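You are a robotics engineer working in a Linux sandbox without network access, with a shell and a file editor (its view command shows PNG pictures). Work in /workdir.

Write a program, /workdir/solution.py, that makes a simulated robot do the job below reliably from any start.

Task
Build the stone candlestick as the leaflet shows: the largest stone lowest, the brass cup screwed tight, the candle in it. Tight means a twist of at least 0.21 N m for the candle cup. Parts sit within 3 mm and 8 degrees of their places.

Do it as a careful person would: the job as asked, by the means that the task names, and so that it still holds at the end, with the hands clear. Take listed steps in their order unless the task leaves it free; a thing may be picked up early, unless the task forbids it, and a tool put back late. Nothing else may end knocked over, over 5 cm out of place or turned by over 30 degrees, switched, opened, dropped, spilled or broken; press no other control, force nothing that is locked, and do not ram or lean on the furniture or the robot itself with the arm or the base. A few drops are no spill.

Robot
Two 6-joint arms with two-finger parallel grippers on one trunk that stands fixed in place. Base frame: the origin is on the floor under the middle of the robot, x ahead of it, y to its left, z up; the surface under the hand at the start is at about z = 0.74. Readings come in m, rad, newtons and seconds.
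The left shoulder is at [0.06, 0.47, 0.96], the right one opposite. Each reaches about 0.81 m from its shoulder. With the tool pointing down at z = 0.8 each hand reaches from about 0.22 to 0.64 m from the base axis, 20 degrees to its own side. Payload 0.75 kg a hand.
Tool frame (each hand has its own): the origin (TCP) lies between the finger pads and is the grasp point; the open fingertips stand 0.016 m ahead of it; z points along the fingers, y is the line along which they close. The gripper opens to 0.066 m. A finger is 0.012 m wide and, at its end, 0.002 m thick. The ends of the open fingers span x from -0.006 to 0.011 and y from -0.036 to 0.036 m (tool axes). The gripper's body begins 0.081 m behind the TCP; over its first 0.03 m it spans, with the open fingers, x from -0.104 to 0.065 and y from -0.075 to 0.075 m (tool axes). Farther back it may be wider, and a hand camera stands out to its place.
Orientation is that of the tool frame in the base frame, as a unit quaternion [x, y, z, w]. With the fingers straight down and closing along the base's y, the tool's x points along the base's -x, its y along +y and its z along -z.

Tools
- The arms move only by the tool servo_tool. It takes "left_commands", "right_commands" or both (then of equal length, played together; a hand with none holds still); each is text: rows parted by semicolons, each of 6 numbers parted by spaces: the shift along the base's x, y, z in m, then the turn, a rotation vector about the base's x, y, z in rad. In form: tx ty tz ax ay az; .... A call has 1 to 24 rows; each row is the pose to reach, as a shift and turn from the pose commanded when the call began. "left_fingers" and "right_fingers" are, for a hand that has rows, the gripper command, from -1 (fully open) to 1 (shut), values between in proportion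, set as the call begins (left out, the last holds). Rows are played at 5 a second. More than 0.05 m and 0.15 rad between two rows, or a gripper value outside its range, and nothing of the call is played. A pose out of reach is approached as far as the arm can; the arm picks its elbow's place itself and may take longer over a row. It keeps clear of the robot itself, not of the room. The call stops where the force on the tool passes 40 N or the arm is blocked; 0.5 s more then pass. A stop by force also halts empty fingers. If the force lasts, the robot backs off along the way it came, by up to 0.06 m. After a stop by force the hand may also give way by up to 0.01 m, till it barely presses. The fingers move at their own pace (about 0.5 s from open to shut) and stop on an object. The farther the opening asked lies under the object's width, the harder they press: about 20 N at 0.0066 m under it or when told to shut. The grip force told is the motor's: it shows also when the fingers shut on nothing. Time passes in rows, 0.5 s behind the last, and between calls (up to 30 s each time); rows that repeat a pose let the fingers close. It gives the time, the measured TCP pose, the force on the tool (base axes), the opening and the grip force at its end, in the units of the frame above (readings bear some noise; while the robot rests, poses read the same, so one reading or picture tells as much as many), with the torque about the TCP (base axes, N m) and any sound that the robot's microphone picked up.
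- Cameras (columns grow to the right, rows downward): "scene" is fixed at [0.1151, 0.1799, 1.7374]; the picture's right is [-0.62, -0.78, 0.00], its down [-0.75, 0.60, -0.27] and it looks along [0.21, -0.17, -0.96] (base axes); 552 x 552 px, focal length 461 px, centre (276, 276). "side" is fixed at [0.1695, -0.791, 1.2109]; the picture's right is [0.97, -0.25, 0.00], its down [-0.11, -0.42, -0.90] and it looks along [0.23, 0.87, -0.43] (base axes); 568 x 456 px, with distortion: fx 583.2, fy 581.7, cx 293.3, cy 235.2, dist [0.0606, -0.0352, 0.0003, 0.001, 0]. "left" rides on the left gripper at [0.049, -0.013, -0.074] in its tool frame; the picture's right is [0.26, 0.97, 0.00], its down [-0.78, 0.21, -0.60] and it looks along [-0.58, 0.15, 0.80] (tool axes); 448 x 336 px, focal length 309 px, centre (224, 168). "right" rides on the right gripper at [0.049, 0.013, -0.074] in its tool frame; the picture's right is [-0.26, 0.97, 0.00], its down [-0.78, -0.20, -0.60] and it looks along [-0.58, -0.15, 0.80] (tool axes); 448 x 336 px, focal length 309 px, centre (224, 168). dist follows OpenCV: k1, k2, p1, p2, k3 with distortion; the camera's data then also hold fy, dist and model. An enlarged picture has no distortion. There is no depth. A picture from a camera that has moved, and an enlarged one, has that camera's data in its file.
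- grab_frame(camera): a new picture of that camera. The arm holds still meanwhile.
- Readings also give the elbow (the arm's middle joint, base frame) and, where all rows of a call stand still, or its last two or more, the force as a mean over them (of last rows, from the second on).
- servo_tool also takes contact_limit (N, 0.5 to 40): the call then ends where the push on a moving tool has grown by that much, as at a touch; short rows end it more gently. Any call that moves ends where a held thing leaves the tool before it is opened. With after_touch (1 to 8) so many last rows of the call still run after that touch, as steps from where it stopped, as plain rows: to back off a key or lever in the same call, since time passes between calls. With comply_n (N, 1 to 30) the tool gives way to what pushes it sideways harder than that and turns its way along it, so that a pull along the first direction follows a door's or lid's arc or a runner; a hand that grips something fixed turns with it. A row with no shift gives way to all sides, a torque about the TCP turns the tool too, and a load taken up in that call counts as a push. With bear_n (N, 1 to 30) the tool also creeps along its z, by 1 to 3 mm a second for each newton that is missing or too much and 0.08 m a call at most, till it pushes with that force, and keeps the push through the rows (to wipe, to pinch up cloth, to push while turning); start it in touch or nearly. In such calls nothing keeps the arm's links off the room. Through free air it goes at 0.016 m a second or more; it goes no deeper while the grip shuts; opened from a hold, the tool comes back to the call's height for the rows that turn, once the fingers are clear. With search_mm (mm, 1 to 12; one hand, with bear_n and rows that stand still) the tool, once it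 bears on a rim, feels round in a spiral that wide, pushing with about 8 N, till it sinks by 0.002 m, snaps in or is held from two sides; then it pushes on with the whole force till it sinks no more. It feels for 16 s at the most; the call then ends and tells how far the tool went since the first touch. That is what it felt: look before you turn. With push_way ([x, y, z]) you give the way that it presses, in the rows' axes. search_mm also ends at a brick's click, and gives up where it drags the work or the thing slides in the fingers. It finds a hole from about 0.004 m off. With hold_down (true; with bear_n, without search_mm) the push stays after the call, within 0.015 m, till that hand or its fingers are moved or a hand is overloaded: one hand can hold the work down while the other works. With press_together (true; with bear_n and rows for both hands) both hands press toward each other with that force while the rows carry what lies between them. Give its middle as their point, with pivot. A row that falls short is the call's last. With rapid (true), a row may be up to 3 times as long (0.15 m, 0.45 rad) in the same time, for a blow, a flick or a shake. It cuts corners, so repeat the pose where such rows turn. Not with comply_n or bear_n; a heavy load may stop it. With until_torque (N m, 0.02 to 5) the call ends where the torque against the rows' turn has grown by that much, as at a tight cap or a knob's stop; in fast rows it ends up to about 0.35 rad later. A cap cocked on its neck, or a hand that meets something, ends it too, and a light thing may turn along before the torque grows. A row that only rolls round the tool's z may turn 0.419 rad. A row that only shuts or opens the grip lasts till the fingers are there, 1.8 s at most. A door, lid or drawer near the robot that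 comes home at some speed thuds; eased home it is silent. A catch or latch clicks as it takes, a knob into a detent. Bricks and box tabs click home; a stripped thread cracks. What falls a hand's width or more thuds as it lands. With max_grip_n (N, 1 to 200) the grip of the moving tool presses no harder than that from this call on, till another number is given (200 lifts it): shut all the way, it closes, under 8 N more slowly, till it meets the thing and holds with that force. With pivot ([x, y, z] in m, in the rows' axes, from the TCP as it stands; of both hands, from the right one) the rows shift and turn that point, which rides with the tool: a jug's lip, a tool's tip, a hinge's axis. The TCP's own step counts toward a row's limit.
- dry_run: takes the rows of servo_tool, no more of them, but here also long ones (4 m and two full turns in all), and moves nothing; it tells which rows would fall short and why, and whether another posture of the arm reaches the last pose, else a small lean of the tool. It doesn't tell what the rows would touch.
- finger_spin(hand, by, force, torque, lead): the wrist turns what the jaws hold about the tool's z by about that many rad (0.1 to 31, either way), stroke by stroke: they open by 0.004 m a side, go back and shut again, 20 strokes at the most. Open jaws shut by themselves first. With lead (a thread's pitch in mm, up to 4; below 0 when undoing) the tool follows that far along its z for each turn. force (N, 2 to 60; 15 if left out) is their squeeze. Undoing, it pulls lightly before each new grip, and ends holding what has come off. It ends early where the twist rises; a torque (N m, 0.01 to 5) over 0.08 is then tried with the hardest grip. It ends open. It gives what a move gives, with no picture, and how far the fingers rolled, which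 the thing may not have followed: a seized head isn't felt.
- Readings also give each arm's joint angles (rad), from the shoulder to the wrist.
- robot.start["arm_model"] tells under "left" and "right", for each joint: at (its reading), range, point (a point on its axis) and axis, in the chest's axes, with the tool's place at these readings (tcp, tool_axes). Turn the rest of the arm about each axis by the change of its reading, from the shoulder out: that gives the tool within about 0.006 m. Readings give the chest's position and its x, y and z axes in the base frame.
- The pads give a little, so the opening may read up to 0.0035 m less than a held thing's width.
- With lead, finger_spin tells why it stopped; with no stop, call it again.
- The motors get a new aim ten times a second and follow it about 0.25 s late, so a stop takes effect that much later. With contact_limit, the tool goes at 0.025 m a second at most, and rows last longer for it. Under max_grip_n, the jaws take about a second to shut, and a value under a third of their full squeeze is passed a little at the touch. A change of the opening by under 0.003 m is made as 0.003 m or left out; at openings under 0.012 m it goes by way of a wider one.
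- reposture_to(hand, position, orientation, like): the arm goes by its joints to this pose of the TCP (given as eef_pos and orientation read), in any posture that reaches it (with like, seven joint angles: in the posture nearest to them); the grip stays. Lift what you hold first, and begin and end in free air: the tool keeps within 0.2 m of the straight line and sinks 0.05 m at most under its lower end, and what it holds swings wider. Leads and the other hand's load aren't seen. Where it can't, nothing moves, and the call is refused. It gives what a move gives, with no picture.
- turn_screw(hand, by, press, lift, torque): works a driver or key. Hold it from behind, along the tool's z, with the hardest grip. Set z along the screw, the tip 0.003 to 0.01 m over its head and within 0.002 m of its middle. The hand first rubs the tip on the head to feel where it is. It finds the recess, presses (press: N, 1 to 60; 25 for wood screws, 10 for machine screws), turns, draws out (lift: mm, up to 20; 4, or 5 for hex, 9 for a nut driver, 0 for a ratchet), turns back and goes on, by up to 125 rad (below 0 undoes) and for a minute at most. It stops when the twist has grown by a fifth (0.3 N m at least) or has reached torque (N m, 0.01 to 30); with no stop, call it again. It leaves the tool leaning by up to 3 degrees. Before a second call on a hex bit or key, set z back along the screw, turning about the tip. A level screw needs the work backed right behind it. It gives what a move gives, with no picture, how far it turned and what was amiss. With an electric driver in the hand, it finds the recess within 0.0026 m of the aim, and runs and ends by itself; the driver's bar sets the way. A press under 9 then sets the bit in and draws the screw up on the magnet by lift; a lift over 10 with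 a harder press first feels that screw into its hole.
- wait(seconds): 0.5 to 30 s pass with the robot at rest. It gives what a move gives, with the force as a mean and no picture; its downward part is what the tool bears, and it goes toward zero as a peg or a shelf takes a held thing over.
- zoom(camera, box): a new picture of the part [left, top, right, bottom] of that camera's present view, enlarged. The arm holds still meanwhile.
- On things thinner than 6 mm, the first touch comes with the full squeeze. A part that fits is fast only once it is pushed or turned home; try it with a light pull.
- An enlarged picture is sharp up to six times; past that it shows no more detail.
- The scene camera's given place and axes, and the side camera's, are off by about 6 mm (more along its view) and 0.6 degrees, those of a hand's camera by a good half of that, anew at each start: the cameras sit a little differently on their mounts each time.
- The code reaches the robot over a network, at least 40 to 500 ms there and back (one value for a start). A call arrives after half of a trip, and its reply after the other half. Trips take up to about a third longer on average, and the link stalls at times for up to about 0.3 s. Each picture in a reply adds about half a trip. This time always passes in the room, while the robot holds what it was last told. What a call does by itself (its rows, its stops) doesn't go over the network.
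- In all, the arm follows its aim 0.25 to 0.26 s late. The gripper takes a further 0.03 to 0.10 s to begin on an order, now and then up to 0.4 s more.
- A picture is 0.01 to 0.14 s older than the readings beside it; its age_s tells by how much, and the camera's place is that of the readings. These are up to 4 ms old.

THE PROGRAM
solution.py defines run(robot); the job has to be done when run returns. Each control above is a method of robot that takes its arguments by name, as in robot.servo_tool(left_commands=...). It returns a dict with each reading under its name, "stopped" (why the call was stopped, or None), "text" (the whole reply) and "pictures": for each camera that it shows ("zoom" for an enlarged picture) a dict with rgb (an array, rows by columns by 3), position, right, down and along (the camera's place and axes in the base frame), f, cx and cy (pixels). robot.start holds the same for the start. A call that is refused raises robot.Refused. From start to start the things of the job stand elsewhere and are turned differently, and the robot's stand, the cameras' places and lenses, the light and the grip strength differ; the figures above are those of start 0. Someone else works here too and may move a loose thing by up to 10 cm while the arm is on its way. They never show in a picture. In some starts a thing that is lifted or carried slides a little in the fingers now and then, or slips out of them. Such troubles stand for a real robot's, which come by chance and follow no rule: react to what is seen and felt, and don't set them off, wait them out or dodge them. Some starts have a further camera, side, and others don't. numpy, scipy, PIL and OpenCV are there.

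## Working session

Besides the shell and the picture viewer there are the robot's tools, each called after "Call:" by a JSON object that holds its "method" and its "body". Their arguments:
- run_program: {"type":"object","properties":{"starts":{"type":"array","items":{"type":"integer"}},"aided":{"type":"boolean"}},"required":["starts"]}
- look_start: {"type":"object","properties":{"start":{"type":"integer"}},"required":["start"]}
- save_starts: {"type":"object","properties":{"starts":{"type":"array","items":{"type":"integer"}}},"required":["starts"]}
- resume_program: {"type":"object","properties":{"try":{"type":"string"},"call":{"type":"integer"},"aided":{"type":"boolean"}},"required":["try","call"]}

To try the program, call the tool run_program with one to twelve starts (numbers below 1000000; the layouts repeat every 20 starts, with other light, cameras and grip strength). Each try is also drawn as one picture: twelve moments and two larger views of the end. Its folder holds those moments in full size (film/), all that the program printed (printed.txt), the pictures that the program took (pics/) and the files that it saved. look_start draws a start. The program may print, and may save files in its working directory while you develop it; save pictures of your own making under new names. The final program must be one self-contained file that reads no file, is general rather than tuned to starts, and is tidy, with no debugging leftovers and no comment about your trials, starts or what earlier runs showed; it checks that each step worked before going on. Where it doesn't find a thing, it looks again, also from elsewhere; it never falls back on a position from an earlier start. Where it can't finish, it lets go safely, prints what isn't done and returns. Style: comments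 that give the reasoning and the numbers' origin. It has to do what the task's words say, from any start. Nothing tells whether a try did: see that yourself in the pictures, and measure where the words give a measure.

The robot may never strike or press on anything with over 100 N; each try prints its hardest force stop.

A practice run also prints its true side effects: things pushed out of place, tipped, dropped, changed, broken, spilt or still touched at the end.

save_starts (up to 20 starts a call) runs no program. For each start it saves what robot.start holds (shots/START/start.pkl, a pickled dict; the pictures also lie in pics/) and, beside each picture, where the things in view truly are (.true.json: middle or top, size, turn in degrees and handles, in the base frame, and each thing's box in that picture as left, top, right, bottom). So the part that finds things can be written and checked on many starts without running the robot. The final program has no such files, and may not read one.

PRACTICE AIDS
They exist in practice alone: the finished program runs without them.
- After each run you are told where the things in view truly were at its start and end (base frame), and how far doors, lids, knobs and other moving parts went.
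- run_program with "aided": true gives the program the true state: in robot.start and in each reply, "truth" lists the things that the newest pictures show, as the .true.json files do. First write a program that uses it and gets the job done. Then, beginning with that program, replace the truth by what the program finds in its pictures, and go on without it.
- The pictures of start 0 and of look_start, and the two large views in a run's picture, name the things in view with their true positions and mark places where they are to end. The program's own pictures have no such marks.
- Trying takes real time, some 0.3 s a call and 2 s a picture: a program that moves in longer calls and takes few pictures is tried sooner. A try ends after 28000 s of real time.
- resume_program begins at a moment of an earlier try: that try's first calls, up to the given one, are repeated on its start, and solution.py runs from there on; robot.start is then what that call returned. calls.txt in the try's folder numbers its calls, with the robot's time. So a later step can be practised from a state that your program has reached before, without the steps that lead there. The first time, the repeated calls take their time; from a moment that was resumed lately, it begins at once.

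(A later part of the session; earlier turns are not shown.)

```bash
cd /workdir && cat src/c_vision.py src/c_vision2_kit.py src/d0_scene.py
```

```text
# ------------------------------------------------------------------------------------------------- pictures

def camera_pose(picture):
    axes = np.array([picture["right"], picture["down"], picture["along"]], float).T
    return frame(picture["position"], Rotation.from_matrix(axes).as_matrix())


def sample(image, pixels):
    """The image's values at these places; a pixel's middle lies at +0.5."""
    flat = (pixels.reshape(len(pixels), -1, 2) - 0.5).astype(np.float32)
    values = cv2.remap(image, flat[..., 0], flat[..., 1], cv2.INTER_LINEAR, borderMode=cv2.BORDER_REPLICATE)
    return values.reshape(pixels.shape[:-1] + image.shape[2:])


class View:
    """A picture with its camera's pose, and a mask of the pixels that nothing is known to hide."""

    def __init__(self, picture, pose):
        self.rgb = np.asarray(picture["rgb"])[..., :3]
        self.image = cv2.GaussianBlur(self.rgb.astype(np.float32), (0, 0), 0.8)
        self.pose, self.focal, self.centre = pose, picture["f"], np.array([picture["cx"], picture["cy"]])
        self.open = np.ones(self.rgb.shape[:2], np.float32)
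        self.open[:3] = self.open[-3:] = self.open[:, :3] = self.open[:, -3:] = 0

    @property
    def eye(self):
        return self.pose[:3, 3]

    def pixels(self, points):
        local = carry(inverse(self.pose), points)
        return self.centre + self.focal * local[..., :2] / np.maximum(local[..., 2:], 0.005)

    def hide(self, points, margin=3):
        """Masks the convex hull of these points."""
        hull = cv2.convexHull(np.clip(self.pixels(points), -9000, 9000).astype(np.int32))
        cv2.fillConvexPoly(self.open, hull, 0)
        cv2.polylines(self.open, [hull], True, 0, 2 * margin)

    def sites(self, points, normals):
        """Where edge points fall, which way their edges face there, and the pixels to a metre that way."""
        pixels = self.pixels(points)
        facing = (self.pixels(points + 1e-5 * normals) - pixels) / 1e-5
        return pixels, unit(facing), norm(facing)

    def edges(self, pixels, facing, kinds, reach):
        """The likeliest edge within reach (pixels) of each site: how far out it lies and its contrast."""
        offsets = np.arange(-reach - 1.5, reach + 1.6, 0.5)
        line = pixels[:, None] + facing[:, None] * offsets[:, None]
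        sideways = facing[:, None, ::-1] * [1, -1]
        profile = sum(sample(self.image, line + k * sideways) for k in (-1.5, 0, 1.5)) / 3
        slope, offsets = profile[:, 2:] - profile[:, :-2], offsets[1:-1]
        strength = np.where(kinds[:, None] == RIM, norm(slope) / 3 ** 0.5, slope.mean(-1) * kinds[:, None])
        # Contrast is taken against the local brightness, so that dark and bright pictures count alike.
        contrast = strength / (profile[:, 1:-1].mean(-1) + 30) * sample(self.open, line[:, 1:-1])
        peak = (strength[:, 1:-1] >= strength[:, :-2]) & (strength[:, 1:-1] >= strength[:, 2:])
        rank = np.sqrt(np.maximum(contrast[:, 1:-1], 0)) * peak * np.exp(-0.5 * (offsets[1:-1] / reach) ** 2)
        rows, best = np.arange(len(pixels)), rank.argmax(1) + 1
        before, at, after = strength[rows, best - 1], strength[rows, best], strength[rows, best + 1]
        fine = np.clip(0.25 * (before - after) / np.minimum(before - 2 * at + after, -1e-6), -0.25, 0.25)
        return offsets[best] + fine, contrast[rows, best] * (rank.max(1) > 0)


class Fit:
    """A shape laid on the edges in one or more views.

    doubt gives the standard deviations of the guess along and about the three axes, and capture how far off its
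    outline may lie.  With play, each view may see the shape shifted by about so much, and swollen by half of it.
    pose is the result, spread its covariance, and match the share of the outline in sight that lies on an edge
    (matches has it for each view).
    """

    def __init__(self, shape, guess, views, doubt, capture=0.004, play=1e-6):
        self.pose, slack = guess, np.zeros((len(views), 4))
        prior = np.diag(1 / np.square(np.r_[doubt, np.tile([play, play, play, play / 2], len(views))]))
        # The search narrows to 2 px, or to 0.4 mm in a close view, where the shapes are the coarser of the two.
        pixel = np.array([norm(view.eye - guess[:3, 3]) / view.focal for view in views])
        last = np.maximum(2 * pixel, 0.0004)
        rounds = 4 + int(2 * np.log2(max(capture / last.min(), 1)))
        for reaches in [*np.geomspace(np.maximum(capture, last), last, rounds), last]:
            shared, own, misses, contrast = zip(*(self.measure(shape, *each) for each in zip(views, reaches, slack)))
            owner = np.repeat(np.arange(len(views)), [len(each) for each in misses])
            slopes, misses, contrast = np.c_[np.vstack(shared), block_diag(*own)], np.hstack(misses), np.hstack(contrast)
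            # Edges under a contrast of 1 % are grain; from 4 % on they are as good as they get.
            weights = np.clip((contrast - 0.01) / 0.03, 0, 1) / (last[owner] / 5) ** 2
            back, step = np.r_[step_between(self.pose, guess), -slack.ravel()], np.zeros(len(prior))
            for share in (2, 3, 4, 4):
                robust = weights / (1 + ((misses - slopes @ step) * share / reaches[owner]) ** 2)
                information = slopes.T @ (slopes * robust[:, None]) + prior
                step = np.linalg.solve(information, slopes.T @ (robust * misses) + prior @ back)
            self.pose, slack = nudged(self.pose, step[:6]), slack + step[6:].reshape(-1, 4)
        self.spread, self.seen = np.linalg.inv(information)[:6, :6], len(misses)
        close = np.exp(-0.5 * ((misses - slopes @ step) / (0.4 * last[owner])) ** 2)
        close *= np.clip((contrast - 0.005) / 0.01, 0, 1)
        self.match = close.sum() / max(self.seen, 30)
        self.matches = [close[owner == index].sum() / max((owner == index).sum(), 20) for index in range(len(views))]

    def measure(self, shape, view, reach, slack):
        """For the outline's points in sight: how they move with the pose and with the slack, how far out the
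        nearest edge lies, and its contrast."""
        points, normals, kinds = shape.outline(carry(inverse(self.pose), view.eye))
        arms, normals = points @ self.pose[:3, :3].T, normals @ self.pose[:3, :3].T
        pixels, facing, scales = view.sites(arms + self.pose[:3, 3] + slack[:3] + slack[3] * normals, normals)
        offsets, contrast = view.edges(pixels, facing, kinds, round(min(reach * np.median(scales), 60)))
        seen = sample(view.open, pixels) > 0.99
        return (np.c_[normals, np.cross(arms, normals)][seen], np.c_[normals, np.ones(len(normals))][seen],
                (offsets / scales)[seen], contrast[seen])


# ------------------------------------------------------------------------------------------------- finding things
# Colours are compared as tones: the logarithms of brightness, red over green and green over blue, each taken
# against the table's wood in the same picture.  That takes out the light and the camera's cast.
BOARD_TONE, BOARD_HEIGHT = np.array([-0.10, -0.37, -0.31]), 0.008
CELL, UNSEEN = 0.002, 9
GRID = np.stack(np.meshgrid(np.arange(0.18, 0.76, CELL), np.arange(-0.66, 0.66, CELL), indexing="ij"), -1)


def tones(rgb):
    red, green, blue = np.moveaxis(np.log(rgb + 8.0), -1, 0)
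    return np.stack([(red + green + blue) / 3, red - green, green - blue], -1)


def cell_of(points):
    index = np.round((np.asarray(points)[..., :2] - GRID[0, 0]) / CELL).astype(int)
    return tuple(np.moveaxis(np.clip(index, 0, np.array(GRID.shape[:2]) - 1), -1, 0))


def disc_mean(values, radius):
    size = 2 * round(radius / CELL) + 1
    disc = cv2.getStructuringElement(cv2.MORPH_ELLIPSE, (size, size)).astype(np.float32)
    return cv2.filter2D(values.astype(np.float32), -1, disc / disc.sum())


def grown(mask, radius):
    return disc_mean(mask, radius) > 1e-3


def cells_within(points):
    """The cells of GRID inside the convex hull of these points, seen from above."""
    mask = np.zeros(GRID.shape[:2], np.uint8)
    corners = np.round((np.asarray(points)[:, 1::-1] - GRID[0, 0, ::-1]) / CELL).astype(np.int32)
    return cv2.fillConvexPoly(mask, cv2.convexHull(corners), 1) > 0


def likeness(tone, wanted, spread):
    return np.exp(-0.5 * np.square((tone - wanted) / spread).sum(-1))


def wood_tone(view):
    """The table's tone in a view.  Between its front edge and the leaflet nearly all is wood or blue board."""
    places = GRID[cell_of([0.27, 0])[0]:cell_of([0.58, 0])[0]:2, ::2]
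    pixels = view.pixels(np.dstack([places, np.full(places.shape[:2], TABLE)]))
    ground = tones(sample(view.image, pixels))[sample(view.open, pixels) > 0.99]
    if len(ground) < 50:
        ground = tones(view.image[::8, ::8]).reshape(-1, 3)
    ground = ground[ground[:, 0] > np.percentile(ground[:, 0], 80) - 0.4]
    return np.median(ground - np.outer(ground[:, 1] + ground[:, 2] < -0.1, BOARD_TONE), axis=0)


class Look:
    """Views taken at one time, which can be laid flat on GRID at any height."""

    def __init__(self, views):
        self.views, self.woods, self.layers = views, [wood_tone(view) for view in views], {}

    def flat(self, height):
        """Each cell's tone, and the number of the view that gave it or -1."""
        if height not in self.layers:
            points, nearest = np.dstack([GRID, np.full(GRID.shape[:2], height)]), np.full(GRID.shape[:2], np.inf)
            tone, source = np.full(points.shape, UNSEEN, np.float32), np.full(GRID.shape[:2], -1)
            for index, view in enumerate(self.views):
                pixels = view.pixels(points)
                off_middle = norm(pixels - np.array(view.rgb.shape[1::-1]) / 2)
                better = (sample(view.open, pixels) > 0.99) & (off_middle < nearest)
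                tone[better] = tones(sample(view.image, pixels)[better]) - self.woods[index]
                source[better], nearest[better] = index, off_middle[better]
            self.layers[height] = tone, source
        return self.layers[height]


class Part:
    """One thing of the kit.  rest is the height of its origin above the table as it is laid out, hold the height
    above its origin where the fingers meet it, and rise how far above its foot the next part's foot comes to sit."""

    def __init__(self, name, shape, tone, spread, rest, hold=0.0, rise=None):
        self.name, self.shape, self.tone, self.spread, self.rest = name, shape, tone, spread, rest
        self.skin, self.half = shape.skin(), shape.half
        self.hold, self.rise = hold, rise or 2 * shape.half[2]
        self.pose, self.built = None, False

    def stances(self, fallen):
        """The ways it may be turned, as it is laid out or after a fall."""
        if isinstance(self.shape, Plinth):
            return [] if fallen else [turn(z=a) for a in np.arange(4) * np.pi / 8]
        if isinstance(self.shape, Stone):
            return [turn(z=a) @ turn(x=np.pi * fallen) for a in np.arange(8) * np.pi / 4]
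        if not fallen:
            return [np.eye(3)]
        lying = [turn(z=a) @ turn(y=np.pi / 2) for a in np.arange(16) * np.pi / 8]
        return [turn(x=np.pi)] + (lying if self.half[2] > 0.01 else [])

    def doubt(self, across, height):
        """Standard deviations for a Fit.  Only a stone is apt to lie askew, on a board's edge."""
        tilt = {Plinth: 0.003, Stone: 0.08, Turned: 0.03}[type(self.shape)]
        return [across, across, height, tilt, tilt, 0.3]

    def candidates(self, tone, allowed):
        """The cells where the map looks most like this part: its colour inside, another one around it."""
        like = likeness(tone, self.tone, self.spread)
        inner, outer = 0.85 * self.half[1], 1.1 * self.half[0] + 0.004
        body = disc_mean(like, inner)
        like = np.maximum(like, 0.5 * (tone[..., 0] == UNSEEN))
        near, far = disc_mean(like, outer) * outer ** 2, disc_mean(like, outer + 0.01) * (outer + 0.01) ** 2
        around = (far - near) / ((outer + 0.01) ** 2 - outer ** 2)
        score = np.maximum(body - around, 0)
        if isinstance(self.shape, Stone):       # the dark hole gives away even the stone of the table's colour
            shade = np.minimum(tone[..., 0], 0.5)
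            score += body * np.clip(disc_mean(shade, 0.01) - disc_mean(shade, 0.002), 0, 1)
        score = score * allowed
        for _ in range(5):
            cell = np.unravel_index(score.argmax(), score.shape)
            if score[cell] < 0.08:
                return
            yield cell
            score[norm(GRID - GRID[cell]) < 1.3 * self.half[1]] = 0

    def rate(self, fit, view, wood):
        """Gives a Fit its merit: the outline's match, lessened where little of the outline is in sight, where
        the inside lacks this part's colour, and where that colour goes on outside."""
        points = carry(fit.pose, self.shape.outline(carry(inverse(fit.pose), view.eye))[0])
        hull = cv2.convexHull(np.clip(view.pixels(points), -9000, 9000).astype(np.int32))
        inside, band = np.zeros((2,) + view.open.shape, np.uint8)
        cv2.fillConvexPoly(inside, hull, 1)
        cv2.polylines(band, [hull], True, 1, min(int(0.016 * view.focal / norm(view.eye - fit.pose[:3, 3])) + 1, 99))
        within, beyond = (likeness(tones(view.image[(mask > 0) & (view.open > 0)]) - wood, self.tone, self.spread)
                          for mask in (inside, band > inside))
        within, beyond = within.sum() / max(len(within), 1), beyond.sum() / max(len(beyond), 1)
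        beyond = max(beyond - likeness(np.zeros(3), self.tone, self.spread), 0)
        fit.merit = fit.match * min(2 * fit.seen / len(points), 1) * min(within / 0.35, 1) * (1 - beyond)
        return fit

    def search(self, look, allowed, fallen=False, loose=False):
        """The best Fit of this part in the allowed cells, or None if nothing there passes for it.  fallen also
        tries it lying or upside down; loose is for a camera whose pose is not yet gauged."""
        doubt = [0.02] * 3 + [0.06, 0.06, 0.3] if loose else self.doubt(0.01, 0.004)
        level = TABLE + (0.02 if fallen or self.rest < 0.04 else self.rest)
        tone, source = look.flat(level)
        best = None
        for cell in self.candidates(tone, allowed & (source >= 0)):
            view, wood = look.views[source[cell]], look.woods[source[cell]]
            sight = np.r_[GRID[cell], level] - view.eye
            for axes in self.stances(False) + (self.stances(True) if fallen else []):
                height = TABLE + (np.abs(axes[2]) @ self.half + 0.004 if fallen and self.rest else self.rest)
                spot = view.eye + sight * (max(height, TABLE + 0.02) - view.eye[2]) / sight[2]
                fit = Fit(self.shape, frame([*spot[:2], height], axes), [view], doubt, 0.006 + 0.08 * self.half[0])
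                if best is None or fit.match > best.merit:
                    best = max(filter(None, (best, self.rate(fit, view, wood))), key=lambda each: each.merit)
            if best.merit > 0.7:
                break
        return best if best and best.merit > 0.5 else None


def kit():
    """The plinth, and the parts in the leaflet's order.  Shapes and tones were measured from pictures of them."""
    def stone(name, tone, spread, half, waves):
        return Part(name, Stone(half, waves), tone, spread, half[2] / 1000 + BOARD_HEIGHT / 2)

    brass = (-0.6, 0.15, 0.75), (0.9, 0.35, 0.3)
    return Part("plinth", Plinth(), (-0.65, -0.10, -0.19), (0.17, 0.06, 0.06), 0.0), [
        stone("grey stone", (-0.27, -0.1, -0.19), (0.15, 0.05, 0.06), (44.1, 28.1, 12),
              (1002, 0, 21, -15, -2, 4, 26, 24, -3, -2, -5, 1, 1, -2)),
        stone("white stone", (0.14, -0.06, -0.11), (0.12, 0.05, 0.05), (38.5, 26.6, 11),
              (996, 0, -24, -14, 2, -3, 18, -18, 5, 0, -11, 9, -3, 1)),
        stone("red stone", (-0.68, 0.47, 0), (0.25, 0.15, 0.08), (33.7, 23.5, 10.5),
              (1001, 0, 26, 9, -4, 0, 2, -38, -1, 0, 3, 0, 3, 1)),
        stone("tan stone", (-0.11, 0.01, 0.03), (0.15, 0.05, 0.06), (28.7, 21.5, 9.5),
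              (1000, 0, 18, 31, -2, 4, 14, 31, 1, -1, -2, 3, 2, -2)),
        stone("black stone", (-1, -0.08, -0.17), (0.25, 0.08, 0.08), (23.6, 19, 9),
              (1000, 0, -13, -22, -3, 2, 7, 36, -2, 0, -6, 3, 3, -1)),
        Part("collar", Turned([(4.35, -5), (13.9, -5), (13.9, 5), (4.35, 5)]),
             (-0.7, 0.22, 0.07), (0.25, 0.1, 0.08), 0.021),
        Part("drip dish", Turned([(4.35, -4.5), (25.3, -4.5), (27, 4.5), (25.3, 4.5), (24.2, -2.4), (4.35, -2.4)]),
             *brass, 0.0205, rise=0.0021),
        Part("cup", Turned([(0, -17), (8.8, -17), (8.8, -4.2), (14.1, -4.2), (14.2, 17), (10.75, 17), (10.75, -3),
                            (0, -3)]), *brass, 0.025, hold=0.006, rise=0.014),
        Part("candle", Turned([(0, -50), (9, -50), (10.45, -44.5), (10.45, 29.8), (3.1, 41.3), (0.7, 41.3), (0.7, 50),
                               (0, 50)], plain=True), (-0.9, 0.95, -0.24), (0.35, 0.25, 0.12), 0.058, hold=-0.008)]


# ------------------------------------------------------------------------------------------------- the table
# The front edge of the plate that the arms stand on.
BASE_PLATE = np.array([(0.18, y, z) for y in np.arange(-0.65, 0.65, 0.02) for z in (0.79, 0.82, 0.85)])


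class Scene:
    """Where everything is, in the scene camera's frame; the arms are gauged to agree with it."""

    def __init__(self, robot):
        self.robot, self.whole = robot, robot.start["pictures"]["scene"]
        self.plinth, self.parts = kit()
        self.boards = self.ground = np.zeros(GRID.shape[:2], bool)
        self.clutter, self.random = [BASE_PLATE], np.random.default_rng(0)

    def tiles(self):
        """Three enlarged pictures that cover the work area, at about 1 mm to a pixel."""
        whole, size = View(self.whole, camera_pose(self.whole)), np.array(np.shape(self.whole["rgb"])[1::-1])
        views = []
        for right, left in ((-0.55, -0.1), (-0.22, 0.22), (0.1, 0.58)):
            corners = np.clip(whole.pixels(box((0.21, right, 0.76), (0.66, left, 0.76))), 0, size)
            half = size / 2 * np.clip((np.ptp(corners, axis=0) / size).max(), 0.2, 1)
            middle = np.clip((corners.min(0) + corners.max(0)) / 2, half, size - half)
            picture = self.robot.zoom(camera="scene", box=[*map(float, middle - half), *map(float, middle + half)])
            views.append(View(picture["pictures"]["zoom"], camera_pose(picture["pictures"]["zoom"])))
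        return views

    def shadow(self, part, eye, height):
        """The cells that a part covers when a picture from this eye is laid flat at this height."""
        points = carry(part.pose, part.skin)
        flat = eye + (points - eye) * ((height - eye[2]) / (points[:, 2:] - eye[2]))
        if part is self.plinth:
            low = part.skin[:, 2] < PLINTH_TOP + 0.001
            return cells_within(np.vstack([flat[low], points[low]])) | cells_within(flat[~low])
        return cells_within(flat)

    def grounded(self, part, pose, eye):
        """From a metre away a part's distance and tilt are less sure than the table's height."""
        if lean(pose) < 0.5:
            height, axes = TABLE + part.rest, turn(z=heading(pose))
        else:
            height, axes = TABLE + 0.004 - (part.skin @ pose[2, :3]).min(), pose[:3, :3]
        return frame(eye + (pose[:3, 3] - eye) * (height - eye[2]) / (pose[2, 3] - eye[2]), axes)

    def survey(self, only=None, held=None):
        """Finds the loose parts again, the boards, and whatever else stands on the table; or only one part."""
        look = Look(self.tiles())
        eye, taken = look.views[0].eye, np.zeros(GRID.shape[:2], bool)
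        allowed = (GRID[..., 0] < 0.68) & (np.abs(GRID[..., 1]) < 0.6)
        for view in look.views[:3 * (not only)]: keep('tile', view)  # dev
        for part in [only] if only else [self.plinth] + self.parts:
            if not part.built and part is not held:
                fit = part.search(look, allowed & ~taken)
                if part is not self.plinth:
                    part.pose = self.grounded(part, fit.pose, eye) if fit else None
                elif fit:
                    self.move_plinth(self.grounded(part, fit.pose, eye))
                else:
                    raise Trouble("the plinth is not to be seen")
            if part.pose is not None:
                taken |= self.shadow(part, eye, TABLE + 0.02)
        if not only:
            self.chart(look, eye)
            for part in self.parts:
                if isinstance(part.shape, Stone) and part.pose is not None and not part.built:
                    part.pose[2, 3] = self.floor(part.pose[:3, 3]) + part.half[2]

    def move_plinth(self, pose):
        """Gives the plinth a new pose, by the least turn that its four like sides allow; the stack goes along."""
        if self.plinth.pose is not None:
            pose = squared(pose, self.plinth.pose)
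            for part in self.parts:
                if part.built:
                    part.pose = pose @ inverse(self.plinth.pose) @ part.pose
        self.plinth.pose = pose

    def chart(self, look, eye):
        """Maps the boards, the bare ground that a part can be put on, and the clutter to keep away from."""
        tone, source = look.flat(TABLE + 0.004)
        parts = np.zeros(GRID.shape[:2], bool)
        for part in [self.plinth] + self.parts:
            if part.pose is not None:
                parts |= grown(self.shadow(part, eye, TABLE + 0.004), 0.006)
        blue = likeness(tone, BOARD_TONE - [0.08, 0, 0], (0.25, 0.07, 0.07)) > 0.2
        self.boards = np.zeros_like(blue)
        for patch in patches(disc_mean(blue, 0.004) > 0.6, 0.008):
            corners = cv2.boxPoints(cv2.minAreaRect(GRID[patch].astype(np.float32)))
            self.boards |= grown(cells_within(corners), CELL)
        wood = disc_mean(likeness(tone, (-0.05, 0, 0), (0.16, 0.035, 0.045)) > 0.1, 0.006) > 0.5
        # Specks are shadows.
        self.ground = ~np.any(patches(disc_mean(wood | self.boards | parts, 0.006) < 0.5, 0.001), axis=0)
        # Before the table's front edge there is only the floor; what else is no ground stands on the table.
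        other = ~self.ground & (source >= 0) & (GRID[..., 0] > 0.3)
        self.clutter = [BASE_PLATE]
        for patch in patches(disc_mean(other, 0.008) > 0.5, 0.001):
            patch = cells_within(GRID[patch])
            rim = GRID[::4, ::4][(patch & grown(~patch, 0.008))[::4, ::4]]
            # In the middle it is the leaflet, 0.27 m high and leaning back; at the sides lie low cloths.
            top, back = (0.27, 0.3) if np.abs(GRID[patch][:, 1]).min() < 0.25 else (0.07, 0.0)
            self.clutter += [np.c_[rim + [back * z, 0], np.full(len(rim), TABLE + z)] for z in np.arange(0, top, 0.02)]

    def footprint(self, part, pose=None):
        return cells_within(carry(part.pose if pose is None else pose, part.skin))

    def floor(self, points):
        return TABLE + BOARD_HEIGHT * self.boards[cell_of(points)]

    def obstacles(self, *without):
        return np.vstack(self.clutter + [carry(part.pose, part.skin) for part in [self.plinth] + self.parts
                                         if part.pose is not None and part not in without])


def squared(pose, like):
    """A pose, turned by the quarter turns that bring its heading nearest to another's."""
    return pose @ frame(axes=turn(z=round(wrap(heading(like) - heading(pose)) / (np.pi / 2)) * np.pi / 2))


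def patches(mask, area):
    """The connected pieces of a mask that have at least this area."""
    count, labels, stats, _ = cv2.connectedComponentsWithStats(mask.astype(np.uint8))
    return [labels == index for index in range(1, count) if stats[index, cv2.CC_STAT_AREA] * CELL ** 2 > area]
```

```bash
cd /workdir && cat src/d_arm.py src/e_gauge.py src/f_hand.py
```

```text
# ------------------------------------------------------------------------------------------------- the arms

class Chain:
    """An arm's geometry.  Its six angles are: the heading of the arm's plane, the upper arm's lean from the
    vertical, the elbow's bend, and the wrist's roll, pitch and second roll."""

    def __init__(self, model, chest):
        points = np.array(model["point"])
        self.shoulder = points[1] + chest
        self.upper, self.fore = norm(points[3] - points[1]), norm(points[5] - points[3])
        self.hand = norm(model["tcp"] - points[5])

    def pose(self, angles):
        plane = turn(z=angles[0])
        forearm = plane @ turn(y=angles[1] + angles[2])
        axes = forearm @ turn(z=angles[3]) @ turn(y=angles[4]) @ turn(z=angles[5])
        elbow = self.shoulder + plane @ turn(y=angles[1])[:, 2] * self.upper
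        return frame(elbow + forearm[:, 2] * self.fore + axes[:, 2] * self.hand, axes)

    def angles(self, pose):
        """The angles for a pose, elbow up and wrist bent down; out of reach the elbow comes out straight."""
        wrist = pose[:3, 3] - pose[:3, 2] * self.hand - self.shoulder
        cosine = (wrist @ wrist - self.upper ** 2 - self.fore ** 2) / (2 * self.upper * self.fore)
        bend = np.arccos(np.clip(cosine, -1, 1))
        bearing = np.arctan2(wrist[1], wrist[0])
        leaning = (np.arctan2(np.hypot(*wrist[:2]), wrist[2])
                   - np.arctan2(self.fore * np.sin(bend), self.upper + self.fore * np.cos(bend)))
        rest = (turn(z=bearing) @ turn(y=leaning + bend)).T @ pose[:3, :3]
        return np.array([bearing, leaning, bend, np.arctan2(rest[1, 2], rest[0, 2]),
                         np.arccos(np.clip(rest[2, 2], -1, 1)), np.arctan2(rest[2, 1], -rest[2, 0])])


class Errors:
    """What lies between an arm's readings and the truth: an offset in each joint, the camera's seat on the hand
    and the arm's seat on the trunk.  The usual sizes follow the task sheet (2 to 6 degrees in all, mostly in the
    wrist; 3 mm and 0.35 degrees for a hand camera)."""
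    usual = np.r_[np.radians([1.5, 0.7, 1.0, 3.0, 1.5, 2.0]), [0.003] * 3, [0.006] * 3, 0.02, 0.02, 0.005,
                  [0.003] * 2]

    def __init__(self, chain, mount, values=np.zeros(17)):
        self.chain, self.told_mount, self.values = chain, mount, values
        self.mount = nudged(mount, values[6:12])
        seat = frame(chain.shoulder)
        self.seat = nudged(seat, np.r_[values[12:], 0]) @ inverse(seat)

    def true(self, reading):
        angles = self.chain.angles(reading)
        return self.seat @ self.chain.pose(angles + self.values[:6]) @ inverse(self.chain.pose(angles)) @ reading

    def camera(self, reading):
        return self.true(reading) @ self.mount

    def reading(self, pose):
        """The reading at which the tool truly has this pose."""
        local = inverse(self.seat) @ pose
        angles = self.chain.angles(local)
        return self.chain.pose(angles - self.values[:6]) @ inverse(self.chain.pose(angles)) @ local

    def fitted(self, fingers, sightings, gauge):
        """The errors that explain how the camera sees its own fingers and a gauge whose pose is known, and how
        badly each sighting of the gauge still fits.  fingers is a Fit in the tool's frame; a sighting is the
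        tool's reading, the camera pose that was assumed, and the gauge's Fit in that picture."""
        def weights(fit):       # no fit is trusted beyond 0.2 mm and 0.06 degrees
            return np.linalg.cholesky(np.linalg.inv(fit.spread + np.diag([0.0002] * 3 + [0.001] * 3) ** 2)).T

        terms = [(None, inverse(self.mount) @ fingers.pose, np.eye(4), weights(fingers))]
        terms += [(reading, inverse(camera) @ fit.pose, gauge, weights(fit)) for reading, camera, fit in sightings]

        def misses(scaled):
            errors = Errors(self.chain, self.told_mount, scaled * self.usual)
            return [weight @ step_between((errors.mount if reading is None else errors.camera(reading)) @ seen, true)
                    for reading, seen, true, weight in terms]

        found = least_squares(lambda x: np.concatenate(misses(x) + [x]), self.values / self.usual).x
        return Errors(self.chain, self.told_mount, found * self.usual), norm(np.array(misses(found)))[1:]


WIDE_OPEN = 0.066
# The hand as boxes in the tool's frame (low corner, high corner), with y counted outward from the middle: the
# palm, the camera, the motor behind, and the wrist.  From the task sheet and from pictures of the hand.
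HAND = np.array([[(-0.025, 0, -0.17), (0.020, 0.075, -0.081)], [(0.020, 0, -0.125), (0.072, 0.036, -0.070)],
                 [(-0.105, 0, -0.18), (-0.055, 0.040, -0.105)], [(-0.055, 0, -0.24), (0.035, 0.045, -0.125)]])
# A finger in slices from its tip back, with y counted outward from its pad.
FINGER = np.array([[(-0.0015, 0, 0.011), (0.009, 0.004, 0.0156)], [(-0.006, 0, 0.004), (0.011, 0.007, 0.011)],
                   [(-0.009, 0.001, -0.006), (0.013, 0.012, 0.004)], [(-0.014, 0.002, -0.018), (0.016, 0.017, -0.006)],
                   [(-0.018, 0.003, -0.03), (0.018, 0.022, -0.018)], [(-0.022, 0.004, -0.081), (0.022, 0.042, -0.03)]])


class Arm:
    """One arm.  Poses are true ones in the scene's frame, unless they are called readings."""

    def __init__(self, robot, side, scene):
        self.robot, self.side, self.scene, self.outward = robot, side, scene, 1 if side == "left" else -1
        self.chain = Chain(robot.start["arm_model"][side], np.array(robot.start["chest position"]))
        self.note(robot.start)
        self.errors = Errors(self.chain, inverse(self.reading) @ camera_pose(robot.start["pictures"][side]))
        self.held = self.grip = None        # the part in the fingers, and its pose in the tool's frame
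        self.other = None

    def note(self, reply):
        axes = Rotation.from_quat(reply[self.side + "_orientation"]).as_matrix()
        self.reading, self.gap = frame(reply[self.side + "_eef_pos"], axes), reply[self.side + "_finger_gap"]
        return reply

    @property
    def pose(self):
        return self.errors.true(self.reading)

    def bearing(self, point):
        return np.arctan2(*(point - self.chain.shoulder)[1::-1])

    def hide_in(self, view, whole=True):
        """Masks this hand, or only its fingers, in a view."""
        palm = [box(low * [1, 0, 1] - high * [0, 1, 0], high) for low, high in HAND] if whole else []
        for block in [*Fingers(self.gap).wedges(2.1 if whole else 1.7), *palm]:
            view.hide(carry(self.pose, block), round(view.focal / (300 if whole else 80)) + 1)

    # ---- what the arm can do

    def strain(self, pose):
        """0 for an easy posture, rising to 1 where a joint is at its limit or the elbow all but straight."""
        _, leaning, bend, roll, pitch, spin = self.chain.angles(self.errors.reading(pose))
        return max(0, 1 - min((bend - 0.3) / 0.4, (2.8 - bend) / 0.3, (1.4 - leaning) / 0.1, (2.4 - abs(roll)) / 0.6,
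                              (pitch - 0.25) / 0.3, (2.17 - pitch) / 0.15, (2.98 - abs(spin)) / 0.4))

    def in_reach(self, pose):
        """The pose, drawn level toward the shoulder as far as it takes to leave the elbow a little bent."""
        wrist = self.errors.reading(pose) @ [0, 0, -self.chain.hand, 1]
        out = wrist[:3] - self.chain.shoulder
        most = np.sqrt(max((0.975 * (self.chain.upper + self.chain.fore)) ** 2 - out[2] ** 2, 0.01))
        return shifted(pose, np.r_[unit(out[:2]) * min(most - norm(out[:2]), 0), 0])

    def room(self, pose, gap, obstacles, load=None):
        """The least distance from the fingers, the rest of the hand, the forearm and a load (points in the
        tool's frame) to the obstacles and the ground."""
        boxes = np.vstack([HAND + [[-0.003] * 3, [0.003] * 3], FINGER + [0, gap / 2, 0]])
        local = carry(inverse(pose), obstacles)
        local = local[norm(local - [0, 0, -0.09]) < 0.2]
        folded = np.c_[local[:, 0], np.abs(local[:, 1]), local[:, 2]]
        gaps = [norm(np.maximum(np.maximum(boxes[:, :1] - folded, folded - boxes[:, 1:]), 0)).min(initial=1)]
        corners = boxes[:, box((0, 0, 0), (1, 1, 1)).astype(int), np.arange(3)].reshape(-1, 3)
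        corners = np.vstack([corners, corners * [1, -1, 1]])
        if load is not None:
            gaps.append(norm(np.maximum(np.maximum(load.min(0) - local, local - load.max(0)), 0)).min(initial=1))
            corners = np.vstack([corners, load])
        corners = carry(pose, corners)
        gaps.append((corners[:, 2] - self.scene.floor(corners)).min())
        wrist, tall = carry(pose, [0, 0, -self.chain.hand]), obstacles[obstacles[:, 2] > 0.84]
        for back in (0.05, 0.1, 0.15):          # the forearm, 0.04 m in radius, rises from the wrist to the elbow
            gaps.append(norm(tall - wrist - back * unit(self.chain.shoulder - wrist)).min(initial=1) - 0.04)
        return min(gaps)

    # ---- moving

    def servo(self, steps, gap=None, **options):
        options[self.side + "_commands"] = ";".join(" ".join(f"{value:.5f}" for value in row) for row in steps)
        if gap is not None:
            options[self.side + "_fingers"] = float(np.clip(1 - 2 * gap / WIDE_OPEN, -1, 1))
        reply = self.note(self.robot.servo_tool(**options))
        if self.held and "left the tool" in (reply["stopped"] or ""):
            raise self.lost()
        if "force" in (reply["stopped"] or ""):
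            raise Trouble(f"the {self.side} hand met something on its way")
        return reply

    def lost(self):
        part, self.held = self.held, None
        return Trouble(f"the {part.name} slipped out of the fingers")

    def fingers(self, gap, **options):
        return self.servo(np.zeros((4, 6)), gap, **options)

    def follow(self, readings, gap=None):
        """Plays a list of readings as rows.  They count from where the arm is, so its lag is carried along."""
        for first in range(0, len(readings), 22):
            origin = readings[first - 1] if first else self.reading
            self.servo([step_between(origin, reading) for reading in readings[first:first + 22]], gap)

    def straight(self, start, end, stride):
        step = step_between(start, end)
        count = int(max(norm(step[:3]) / stride, norm(step[3:]) / (4 * stride))) + 1
        return [self.errors.reading(nudged(start, step * share)) for share in eased(count)]

    def swing(self, start, end, stride):
        """Between two poses by the joints, so that the wrist never winds past its stop."""
        a, b = (self.chain.angles(self.errors.reading(pose)) for pose in (start, end))
        poses = [self.chain.pose(a + share * (b - a)) for share in np.linspace(0, 1, 13)]
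        steps = np.array([step_between(*pair) for pair in zip(poses, poses[1:])])
        count = int(12 * max(norm(steps[:, :3]).max() / stride, norm(steps[:, 3:]).max() / (4 * stride))) + 1
        return [self.chain.pose(a + share * (b - a)) for share in eased(count)]

    def steer(self, target, within=0.002, tries=4, stride=0.015):
        """Goes straight to a pose.  The soft joints leave the tool short of it, so the rest is asked for again."""
        for _ in range(tries):
            self.follow(self.straight(self.pose, target, stride))
            miss = step_between(self.pose, target)
            if norm(miss[:3]) < within and norm(miss[3:]) < 8 * within:
                return True
        return False

    def travel(self, target, within=0.004, gap=None):
        """Up, across at the lowest height that clears everything by 25 mm, and down; the fingers go to a gap."""
        start, obstacles = self.pose, self.scene.obstacles(self.held)
        load = None if self.held is None else carry(self.grip, self.held.skin)
        stride = 0.03 if self.held is None else 0.02
        for height in np.arange(0.82, 1.13, 0.03):
            ends = [self.in_reach(shifted(pose, UP * max(height - pose[2, 3], 0))) for pose in (start, target)]
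            way = [self.errors.true(reading) for reading in self.swing(*ends, 0.03)]
            if all(self.room(pose, max(gap or 0, self.gap), obstacles, load) > 0.025 for pose in ends[:1] + way):
                break
        if ends[0][2, 3] > start[2, 3] + 0.002:
            self.steer(ends[0], 0.008, stride=stride)
        self.follow(self.swing(self.pose, ends[1], stride), gap)
        if not self.steer(target, within, stride=stride) and norm(self.pose[:3, 3] - target[:3, 3]) > 0.02:
            raise Trouble(f"the {self.side} hand did not get where it was sent")

    def park(self):
        """Out to the side, where the arm hides nothing from the scene camera; with a load, low over the table."""
        place = (0.38, 0.54 * self.outward, 0.93) if self.held else (0.25, 0.62 * self.outward, 1.03)
        target = frame(place, turn(z=0.7 * self.outward * (self.held is None)) @ DOWN)
        if norm(self.pose[:3, 3] - target[:3, 3]) > 0.03:
            self.travel(target, 0.02)

    def rates(self):
        """The tool's step for a turn of each joint, as columns."""
        angles = self.chain.angles(self.reading)
        here = self.chain.pose(angles)
        return np.array([step_between(here, self.chain.pose(angles + 1e-5 * each)) / 1e-5 for each in np.eye(6)]).T

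    def land(self, target, point=np.zeros(3), within=0.0006, tries=4):
        """Comes down on a pose so that a point in the tool's frame is where it should be, sideways to a fraction
        of a millimetre.  The joints stick, so small corrections get lost; but their lag repeats to 0.5 mm when a
        move does.  So the same loop, 40 mm up, a little aside and down, is made again with the last miss taken off."""
        for _ in range(tries):
            miss = step_between(self.pose, target)
            aside, top = self.rates() @ [0.012, 0, 0, 0.03, 0, 0.03], miss + np.r_[UP * 0.04, 0, 0, 0]
            count = int(max(norm((top + aside)[:3]) / 0.02, norm((top + aside)[3:]) / 0.08)) + 1
            self.servo([(top + aside) * share for share in np.linspace(0, 1, count + 1)[1:]]
                       + [miss + (top - miss) * share + aside * max(2 * share - 1, 0)
                          for share in (0.9, 0.7, 0.5, 0.3, 0.15, 0.05, 0)])
            off = carry(self.pose, point) - carry(target, point)
            trace('   land', mm(off))  # dev
            if norm(off[:2]) < within and -0.003 < off[2] < 0.004:
                return True
        return False

    def settle(self, target):
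        """The last millimetres down to a pose, in steps that are too short to overshoot much."""
        for _ in range(4):
            height = self.pose[2, 3] - target[2, 3]
            if height > 0.001:
                self.servo([np.r_[-UP * min(height, 0.004) * share, 0, 0, 0] for share in (0.5, 1)])

    def sink(self, depth, stride):
        """Straight down, without corrections, which would only strain against the rod."""
        self.follow(self.straight(self.pose, shifted(self.pose, -UP * depth), stride))

    def wiggle(self, depth, radius=0.002, count=24, period=6):
        """Down by depth while the wrist leads the tool round small circles.  That frees a part that cants."""
        wrist = self.rates()[:, 3:5]
        shares = np.arange(1, count + 1) / count
        radii = radius * np.clip(np.minimum(shares / 0.3, (1 - shares) / 0.12), 0, 1)
        circles = ring(period)[np.arange(count) % period, :2] * radii[:, None]
        return self.servo(circles @ np.linalg.pinv(wrist[:2], 0.1).T @ wrist.T - np.outer(shares, np.r_[UP * depth, 0, 0, 0]))

    # ---- seeing

    def look(self, points=None):
        """A picture from the hand's camera, enlarged round these points if any, with the fingers masked."""
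        picture = self.robot.start["pictures"][self.side]
        size, area = np.array(np.shape(picture["rgb"])[1::-1]), None
        if points is not None:
            pixels = View(picture, self.errors.camera(self.reading)).pixels(points)
            half = size / 2 * np.clip(((np.ptp(pixels, axis=0) + 24) / size).max(), 0.25, 1)
            middle = np.clip((pixels.min(0) + pixels.max(0)) / 2, half, size - half)
            area = [*map(float, middle - half), *map(float, middle + half)] if half[0] < 0.45 * size[0] else None
        if area:
            picture = self.robot.zoom(camera=self.side, box=area)["pictures"]["zoom"]
        else:
            picture = self.robot.grab_frame(camera=self.side)["pictures"][self.side]
        # The camera's place comes with more digits than the tool's, and from the picture's own moment.
        self.reading = camera_pose(picture) @ inverse(self.errors.told_mount)
        view = View(picture, self.errors.camera(self.reading))
        view.reading, view.tool = self.reading, self.pose
        self.hide_in(view, whole=False)
        return view


def eased(count):
    """Shares of a move for its rows: count at full speed, with a slower one at each end."""
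    speeds = np.r_[0.45, np.ones(count - 1), 0.55] if count > 1 else np.ones(1)
    return np.cumsum(speeds) / speeds.sum()


# ------------------------------------------------------------------------------------------------- gauging an arm

def aimed(arm, point, distance, axes):
    """The tool's pose with these axes that has a point in the middle of the camera's picture."""
    return frame(point - axes @ carry(arm.errors.mount, UP * distance), axes)


def viewpoints(arm, aim, count, distances, swing, lowest, trait):
    """Tool poses from which the camera sees a point, as unlike in some trait as the arm's reach allows.  They are
    drawn by chance, so a second try looks from elsewhere."""
    obstacles, random, poses = arm.scene.obstacles(), arm.scene.random, []
    for _ in range(80 * count):
        axes = turn(*random.uniform(-0.45, 0.45, 2)) @ turn(z=arm.bearing(aim) + random.uniform(-swing, swing)) @ DOWN
        pose = aimed(arm, aim, random.uniform(*distances), axes)
        if pose[2, 3] > lowest and arm.strain(pose) < 0.8:
            poses.append(pose)
    traits, chosen = np.array([trait(pose) for pose in poses]), []
    apart = 9 + norm(traits - traits.mean(0)) if poses else np.zeros(0)
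    while len(chosen) < count and apart.max(initial=0) > 0:
        index = apart.argmax()
        if arm.room(poses[index], WIDE_OPEN, obstacles) > 0.03:
            chosen.append(poses[index])
            apart = np.minimum(apart, norm(traits - traits[index]))
        apart[index] = 0
    return sorted(chosen, key=lambda pose: arm.chain.angles(pose)[5])


def sight_plinth(plinth, view):
    """The plinth as one picture shows it, when the camera's own pose may be degrees off."""
    found = plinth.search(Look([view]), norm(GRID - plinth.pose[:2, 3]) < 0.08, loose=True)
    return found and Fit(plinth.shape, squared(found.pose, plinth.pose), [view], [0.02] * 3 + [0.1] * 3, 0.002)


def gauge(arm):
    """Finds the arm's errors from pictures of the plinth, which has to stand still through all of them."""
    scene, plinth = arm.scene, arm.scene.plinth
    before, sightings, views = plinth.pose, [], []
    # The hand stays 6 cm over the rod's tip, in case the plinth is moved meanwhile.
    for pose in viewpoints(arm, plinth.pose[:3, 3] + UP * 0.05, 6, (0.24, 0.34), 1.5, TABLE + ROD_TOP + 0.06,
                           lambda pose: arm.chain.angles(pose) * [2, 2, 1, 1.5, 1.5, 0.7]):
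        arm.travel(pose, 0.02, WIDE_OPEN)
        view = arm.look()
        views.append(View(dict(rgb=view.rgb, f=view.focal, cx=view.centre[0], cy=view.centre[1]), arm.errors.mount))
        keep('gauge', view, fit=plinth.pose)  # dev
        fit = sight_plinth(plinth, view)
        if fit and fit.match > 0.6:
            sightings.append((view.reading, view.pose, fit))
    arm.park()
    scene.survey(plinth)
    if norm(plinth.pose[:3, 3] - before[:3, 3]) > 0.003:
        raise Trouble("the plinth was moved while the arm was gauged")
    fingers = Fit(Fingers(arm.gap), np.eye(4), views, [0.004] * 3 + [0.008] * 3, 0.008)
    while len(sightings) >= 4 and fingers.match > 0.6:
        errors, misses = arm.errors.fitted(fingers, sightings, before)
        if misses.max() < 5:        # in standard deviations; a good sighting has 1 to 3
            arm.errors = errors
            return misses
        sightings.pop(misses.argmax())
    raise Trouble(f"the {arm.side} camera's pictures of the plinth do not agree")


# ------------------------------------------------------------------------------------------------- taking hold
PAD = np.array([0.003, 0.0, 0.009])     # where a part is met, in the tool's frame: 7 mm behind the fingertips
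PLAY = 0.0004                           # what is left of an arm's errors once it is gauged


def waist(part, closing):
    """For fingers that close along this line in a part's frame: the middle between the points where they meet
    it, its width there, and how far these points are from lying opposite one another."""
    ends = np.outer([1, -1], unit(closing * [1, 1, 0]))
    width = part.shape.reach(ends).sum()
    if not isinstance(part.shape, Stone):
        return UP * part.hold, width, 0.0
    touches = part.shape.touch(ends)
    return touches.mean(0), width, norm(np.cross(touches[0] - touches[1], ends[0]))


def opening(part, grip):
    return min(waist(part, grip[1, :3])[1] + 0.013, WIDE_OPEN)


def holds(part):
    """The ways to hold a part, cheapest first: a cost, the hand's slant, and the part's pose in the tool's frame.
    A pitch above 0 lowers the camera's side of the hand.  A stone may be taken with a roll as well."""
    rolls, choices = (0, -0.15, 0.15, -0.3, 0.3) if isinstance(part.shape, Stone) else (0,), []
    for closing in np.arange(16) * np.pi / 8:
        middle, width, skew = waist(part, turn(z=closing)[:, 0])
        # Both points of touch have to lie on the pads, and the open fingers need 4 mm a side.
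        if skew > 0.01 or width > WIDE_OPEN - 0.008:
            continue
        for pitch, roll in itertools.product((0, 0.15, 0.3, 0.45, 0.6, 0.8, -0.2, -0.4, -0.8), rolls):
            axes = turn(z=closing - np.pi / 2) @ turn(y=-pitch) @ turn(x=roll) @ DOWN
            # The cup has to sit on the wrist's own axis, and the fingertips stay 2.5 mm above any part's foot.
            tool = frame(middle - axes @ (PAD * [part.name != "cup", 1, 1]), axes)
            low = carry(tool, Fingers.tip)[:, 2].min() + part.half[2]
            cost = 2 * pitch ** 2 + 5 * abs(roll) + 200 * skew + 100 * (width - 2 * part.half[1])
            choices.append((cost, (pitch, roll), inverse(shifted(tool, UP * max(0.0025 - low, 0)))))
    return sorted(choices, key=lambda choice: choice[0])


def effort(arm, poses, gap, obstacles, least_room=0.001):
    """A cost for passing through some tool poses, from the joints' strain and the want of room; or infinity."""
    strain = max(arm.strain(pose) for pose in poses)
    room = min(arm.room(pose, gap, obstacles) for pose in poses) if strain < 1 else 0
    return 1.5 * strain ** 2 + least_room / room if room > least_room else np.inf


def above_ground(arm, tool, gap):
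    """How far a tool pose has to be raised for the fingertips to clear the table and the boards."""
    return max(0.0016 - arm.room(tool, gap, np.zeros((0, 3))), 0)


def examine(arm, part):
    """Two close views from different sides give a part's place, its tilt, and which way round a stone lies."""
    views = []
    for pose in viewpoints(arm, part.pose[:3, 3], 2, (0.17, 0.22), 0.7, TABLE + 0.08,
                           lambda pose: pose[:3, :3] @ arm.errors.mount[:3, 2]):
        arm.travel(pose, 0.02, WIDE_OPEN)
        views.append(arm.look())
    if len(views) < 2:
        raise Trouble(f"the {part.name} lies where no hand can look at it")
    ways = [turn(z=way) @ turn(*tilt) for way in (0, np.pi) for tilt in ((0, 0), *(0.25 * ring(4)[:, :2]))]
    fits = [Fit(part.shape, part.pose @ frame(axes=way), views, part.doubt(0.006, 0.004), 0.01, PLAY)
            for way in (ways if isinstance(part.shape, Stone) else ways[:1])]
    fit = max(fits, key=lambda each: each.match)
    trace('  examine', part.name, np.round(fit.matches, 2), st(part.pose, fit.pose), 'at', mm(fit.pose[:3, 3]), 'lean', np.degrees(lean(fit.pose)).round())  # dev
    for view in views: keep('exam', view, part=part.name, fit=fit.pose)  # dev
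    if min(fit.matches) < 0.5:
        raise Trouble(f"the {part.name} is not where it was")
    part.pose = fit.pose
    return views


def take(arm, part, grip, views):
    """Comes down on a part, looking again on the way, grips it and lifts it clear of its place."""
    arm.travel(shifted(part.pose @ inverse(grip), UP * 0.035), 0.008, opening(part, grip))
    for _ in range(4):
        view = arm.look()
        fit = Fit(part.shape, part.pose, views + [view], part.doubt(0.003, 0.002), 0.004, PLAY)
        trace('  near', np.round(fit.matches, 2), st(part.pose, fit.pose))  # dev
        keep('near', view, part=part.name, fit=fit.pose)  # dev
        if fit.matches[-1] < 0.4:
            raise Trouble(f"the {part.name} is not where it was")
        part.pose = fit.pose
        target = part.pose @ inverse(grip)
        if norm(carry(target, PAD) - carry(arm.pose, PAD)) < 0.0025:
            break
        arm.land(shifted(target, UP * 0.003), PAD, 0.001)
        arm.settle(target)
    else:
        raise Trouble(f"the fingers do not get round the {part.name}")
    # The closing fingers push the part to their middle.
    grip = inverse(arm.pose) @ part.pose
    middle = carry(grip, waist(part, grip[1, :3])[0])
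    trace('  waist in tool', mm(middle))  # dev
    arm.held, arm.grip, part.pose = part, shifted(grip, [0, -middle[1], 0]), None
    arm.fingers(0.0)
    # Pegs and the candle's ring hold a part for the first 20 mm, so those are taken slowly and straight up.
    arm.steer(shifted(arm.pose, UP * 0.03), 0.006, stride=0.004)
    in_hand(arm)


def in_hand(arm):
    """Measures how the part sits in the fingers.  Held at two points it may slide, or pivot about their line."""
    part = arm.held
    middle, width, _ = waist(part, arm.grip[1, :3])
    if arm.gap < width - 0.01:
        raise arm.lost()
    view, pivot, best = arm.look(), frame(carry(arm.grip, middle)), None
    for angle, slide in itertools.product((0, -0.15, 0.15, -0.3, 0.3, -0.5, 0.5), (0, 0.006)):
        guess = view.tool @ pivot @ frame(axes=turn(y=angle)) @ inverse(pivot) @ arm.grip
        fit = Fit(part.shape, shifted(guess, -UP * slide), [view], [0.0015] * 3 + [0.06] * 3, 0.003, PLAY / 4)
        best = fit if best is None or fit.match > best.match + 0.03 else best
        if best.match > 0.85:
            break
    trace('  in hand', round(best.match, 2), st(arm.grip, inverse(view.tool) @ best.pose), 'gap', mm(arm.gap))  # dev
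    keep('held', view, part=part.name, fit=best.pose)  # dev
    if best.match < 0.4:
        raise Trouble(f"the {part.name} does not sit in the fingers as it should")
    arm.grip = inverse(view.tool) @ best.pose
    return best.pose


def release(arm):
    """Opens the fingers, and leaves the part where it is."""
    part = arm.held
    part.pose, arm.held = arm.pose @ arm.grip, None
    arm.fingers(opening(part, arm.grip))
```

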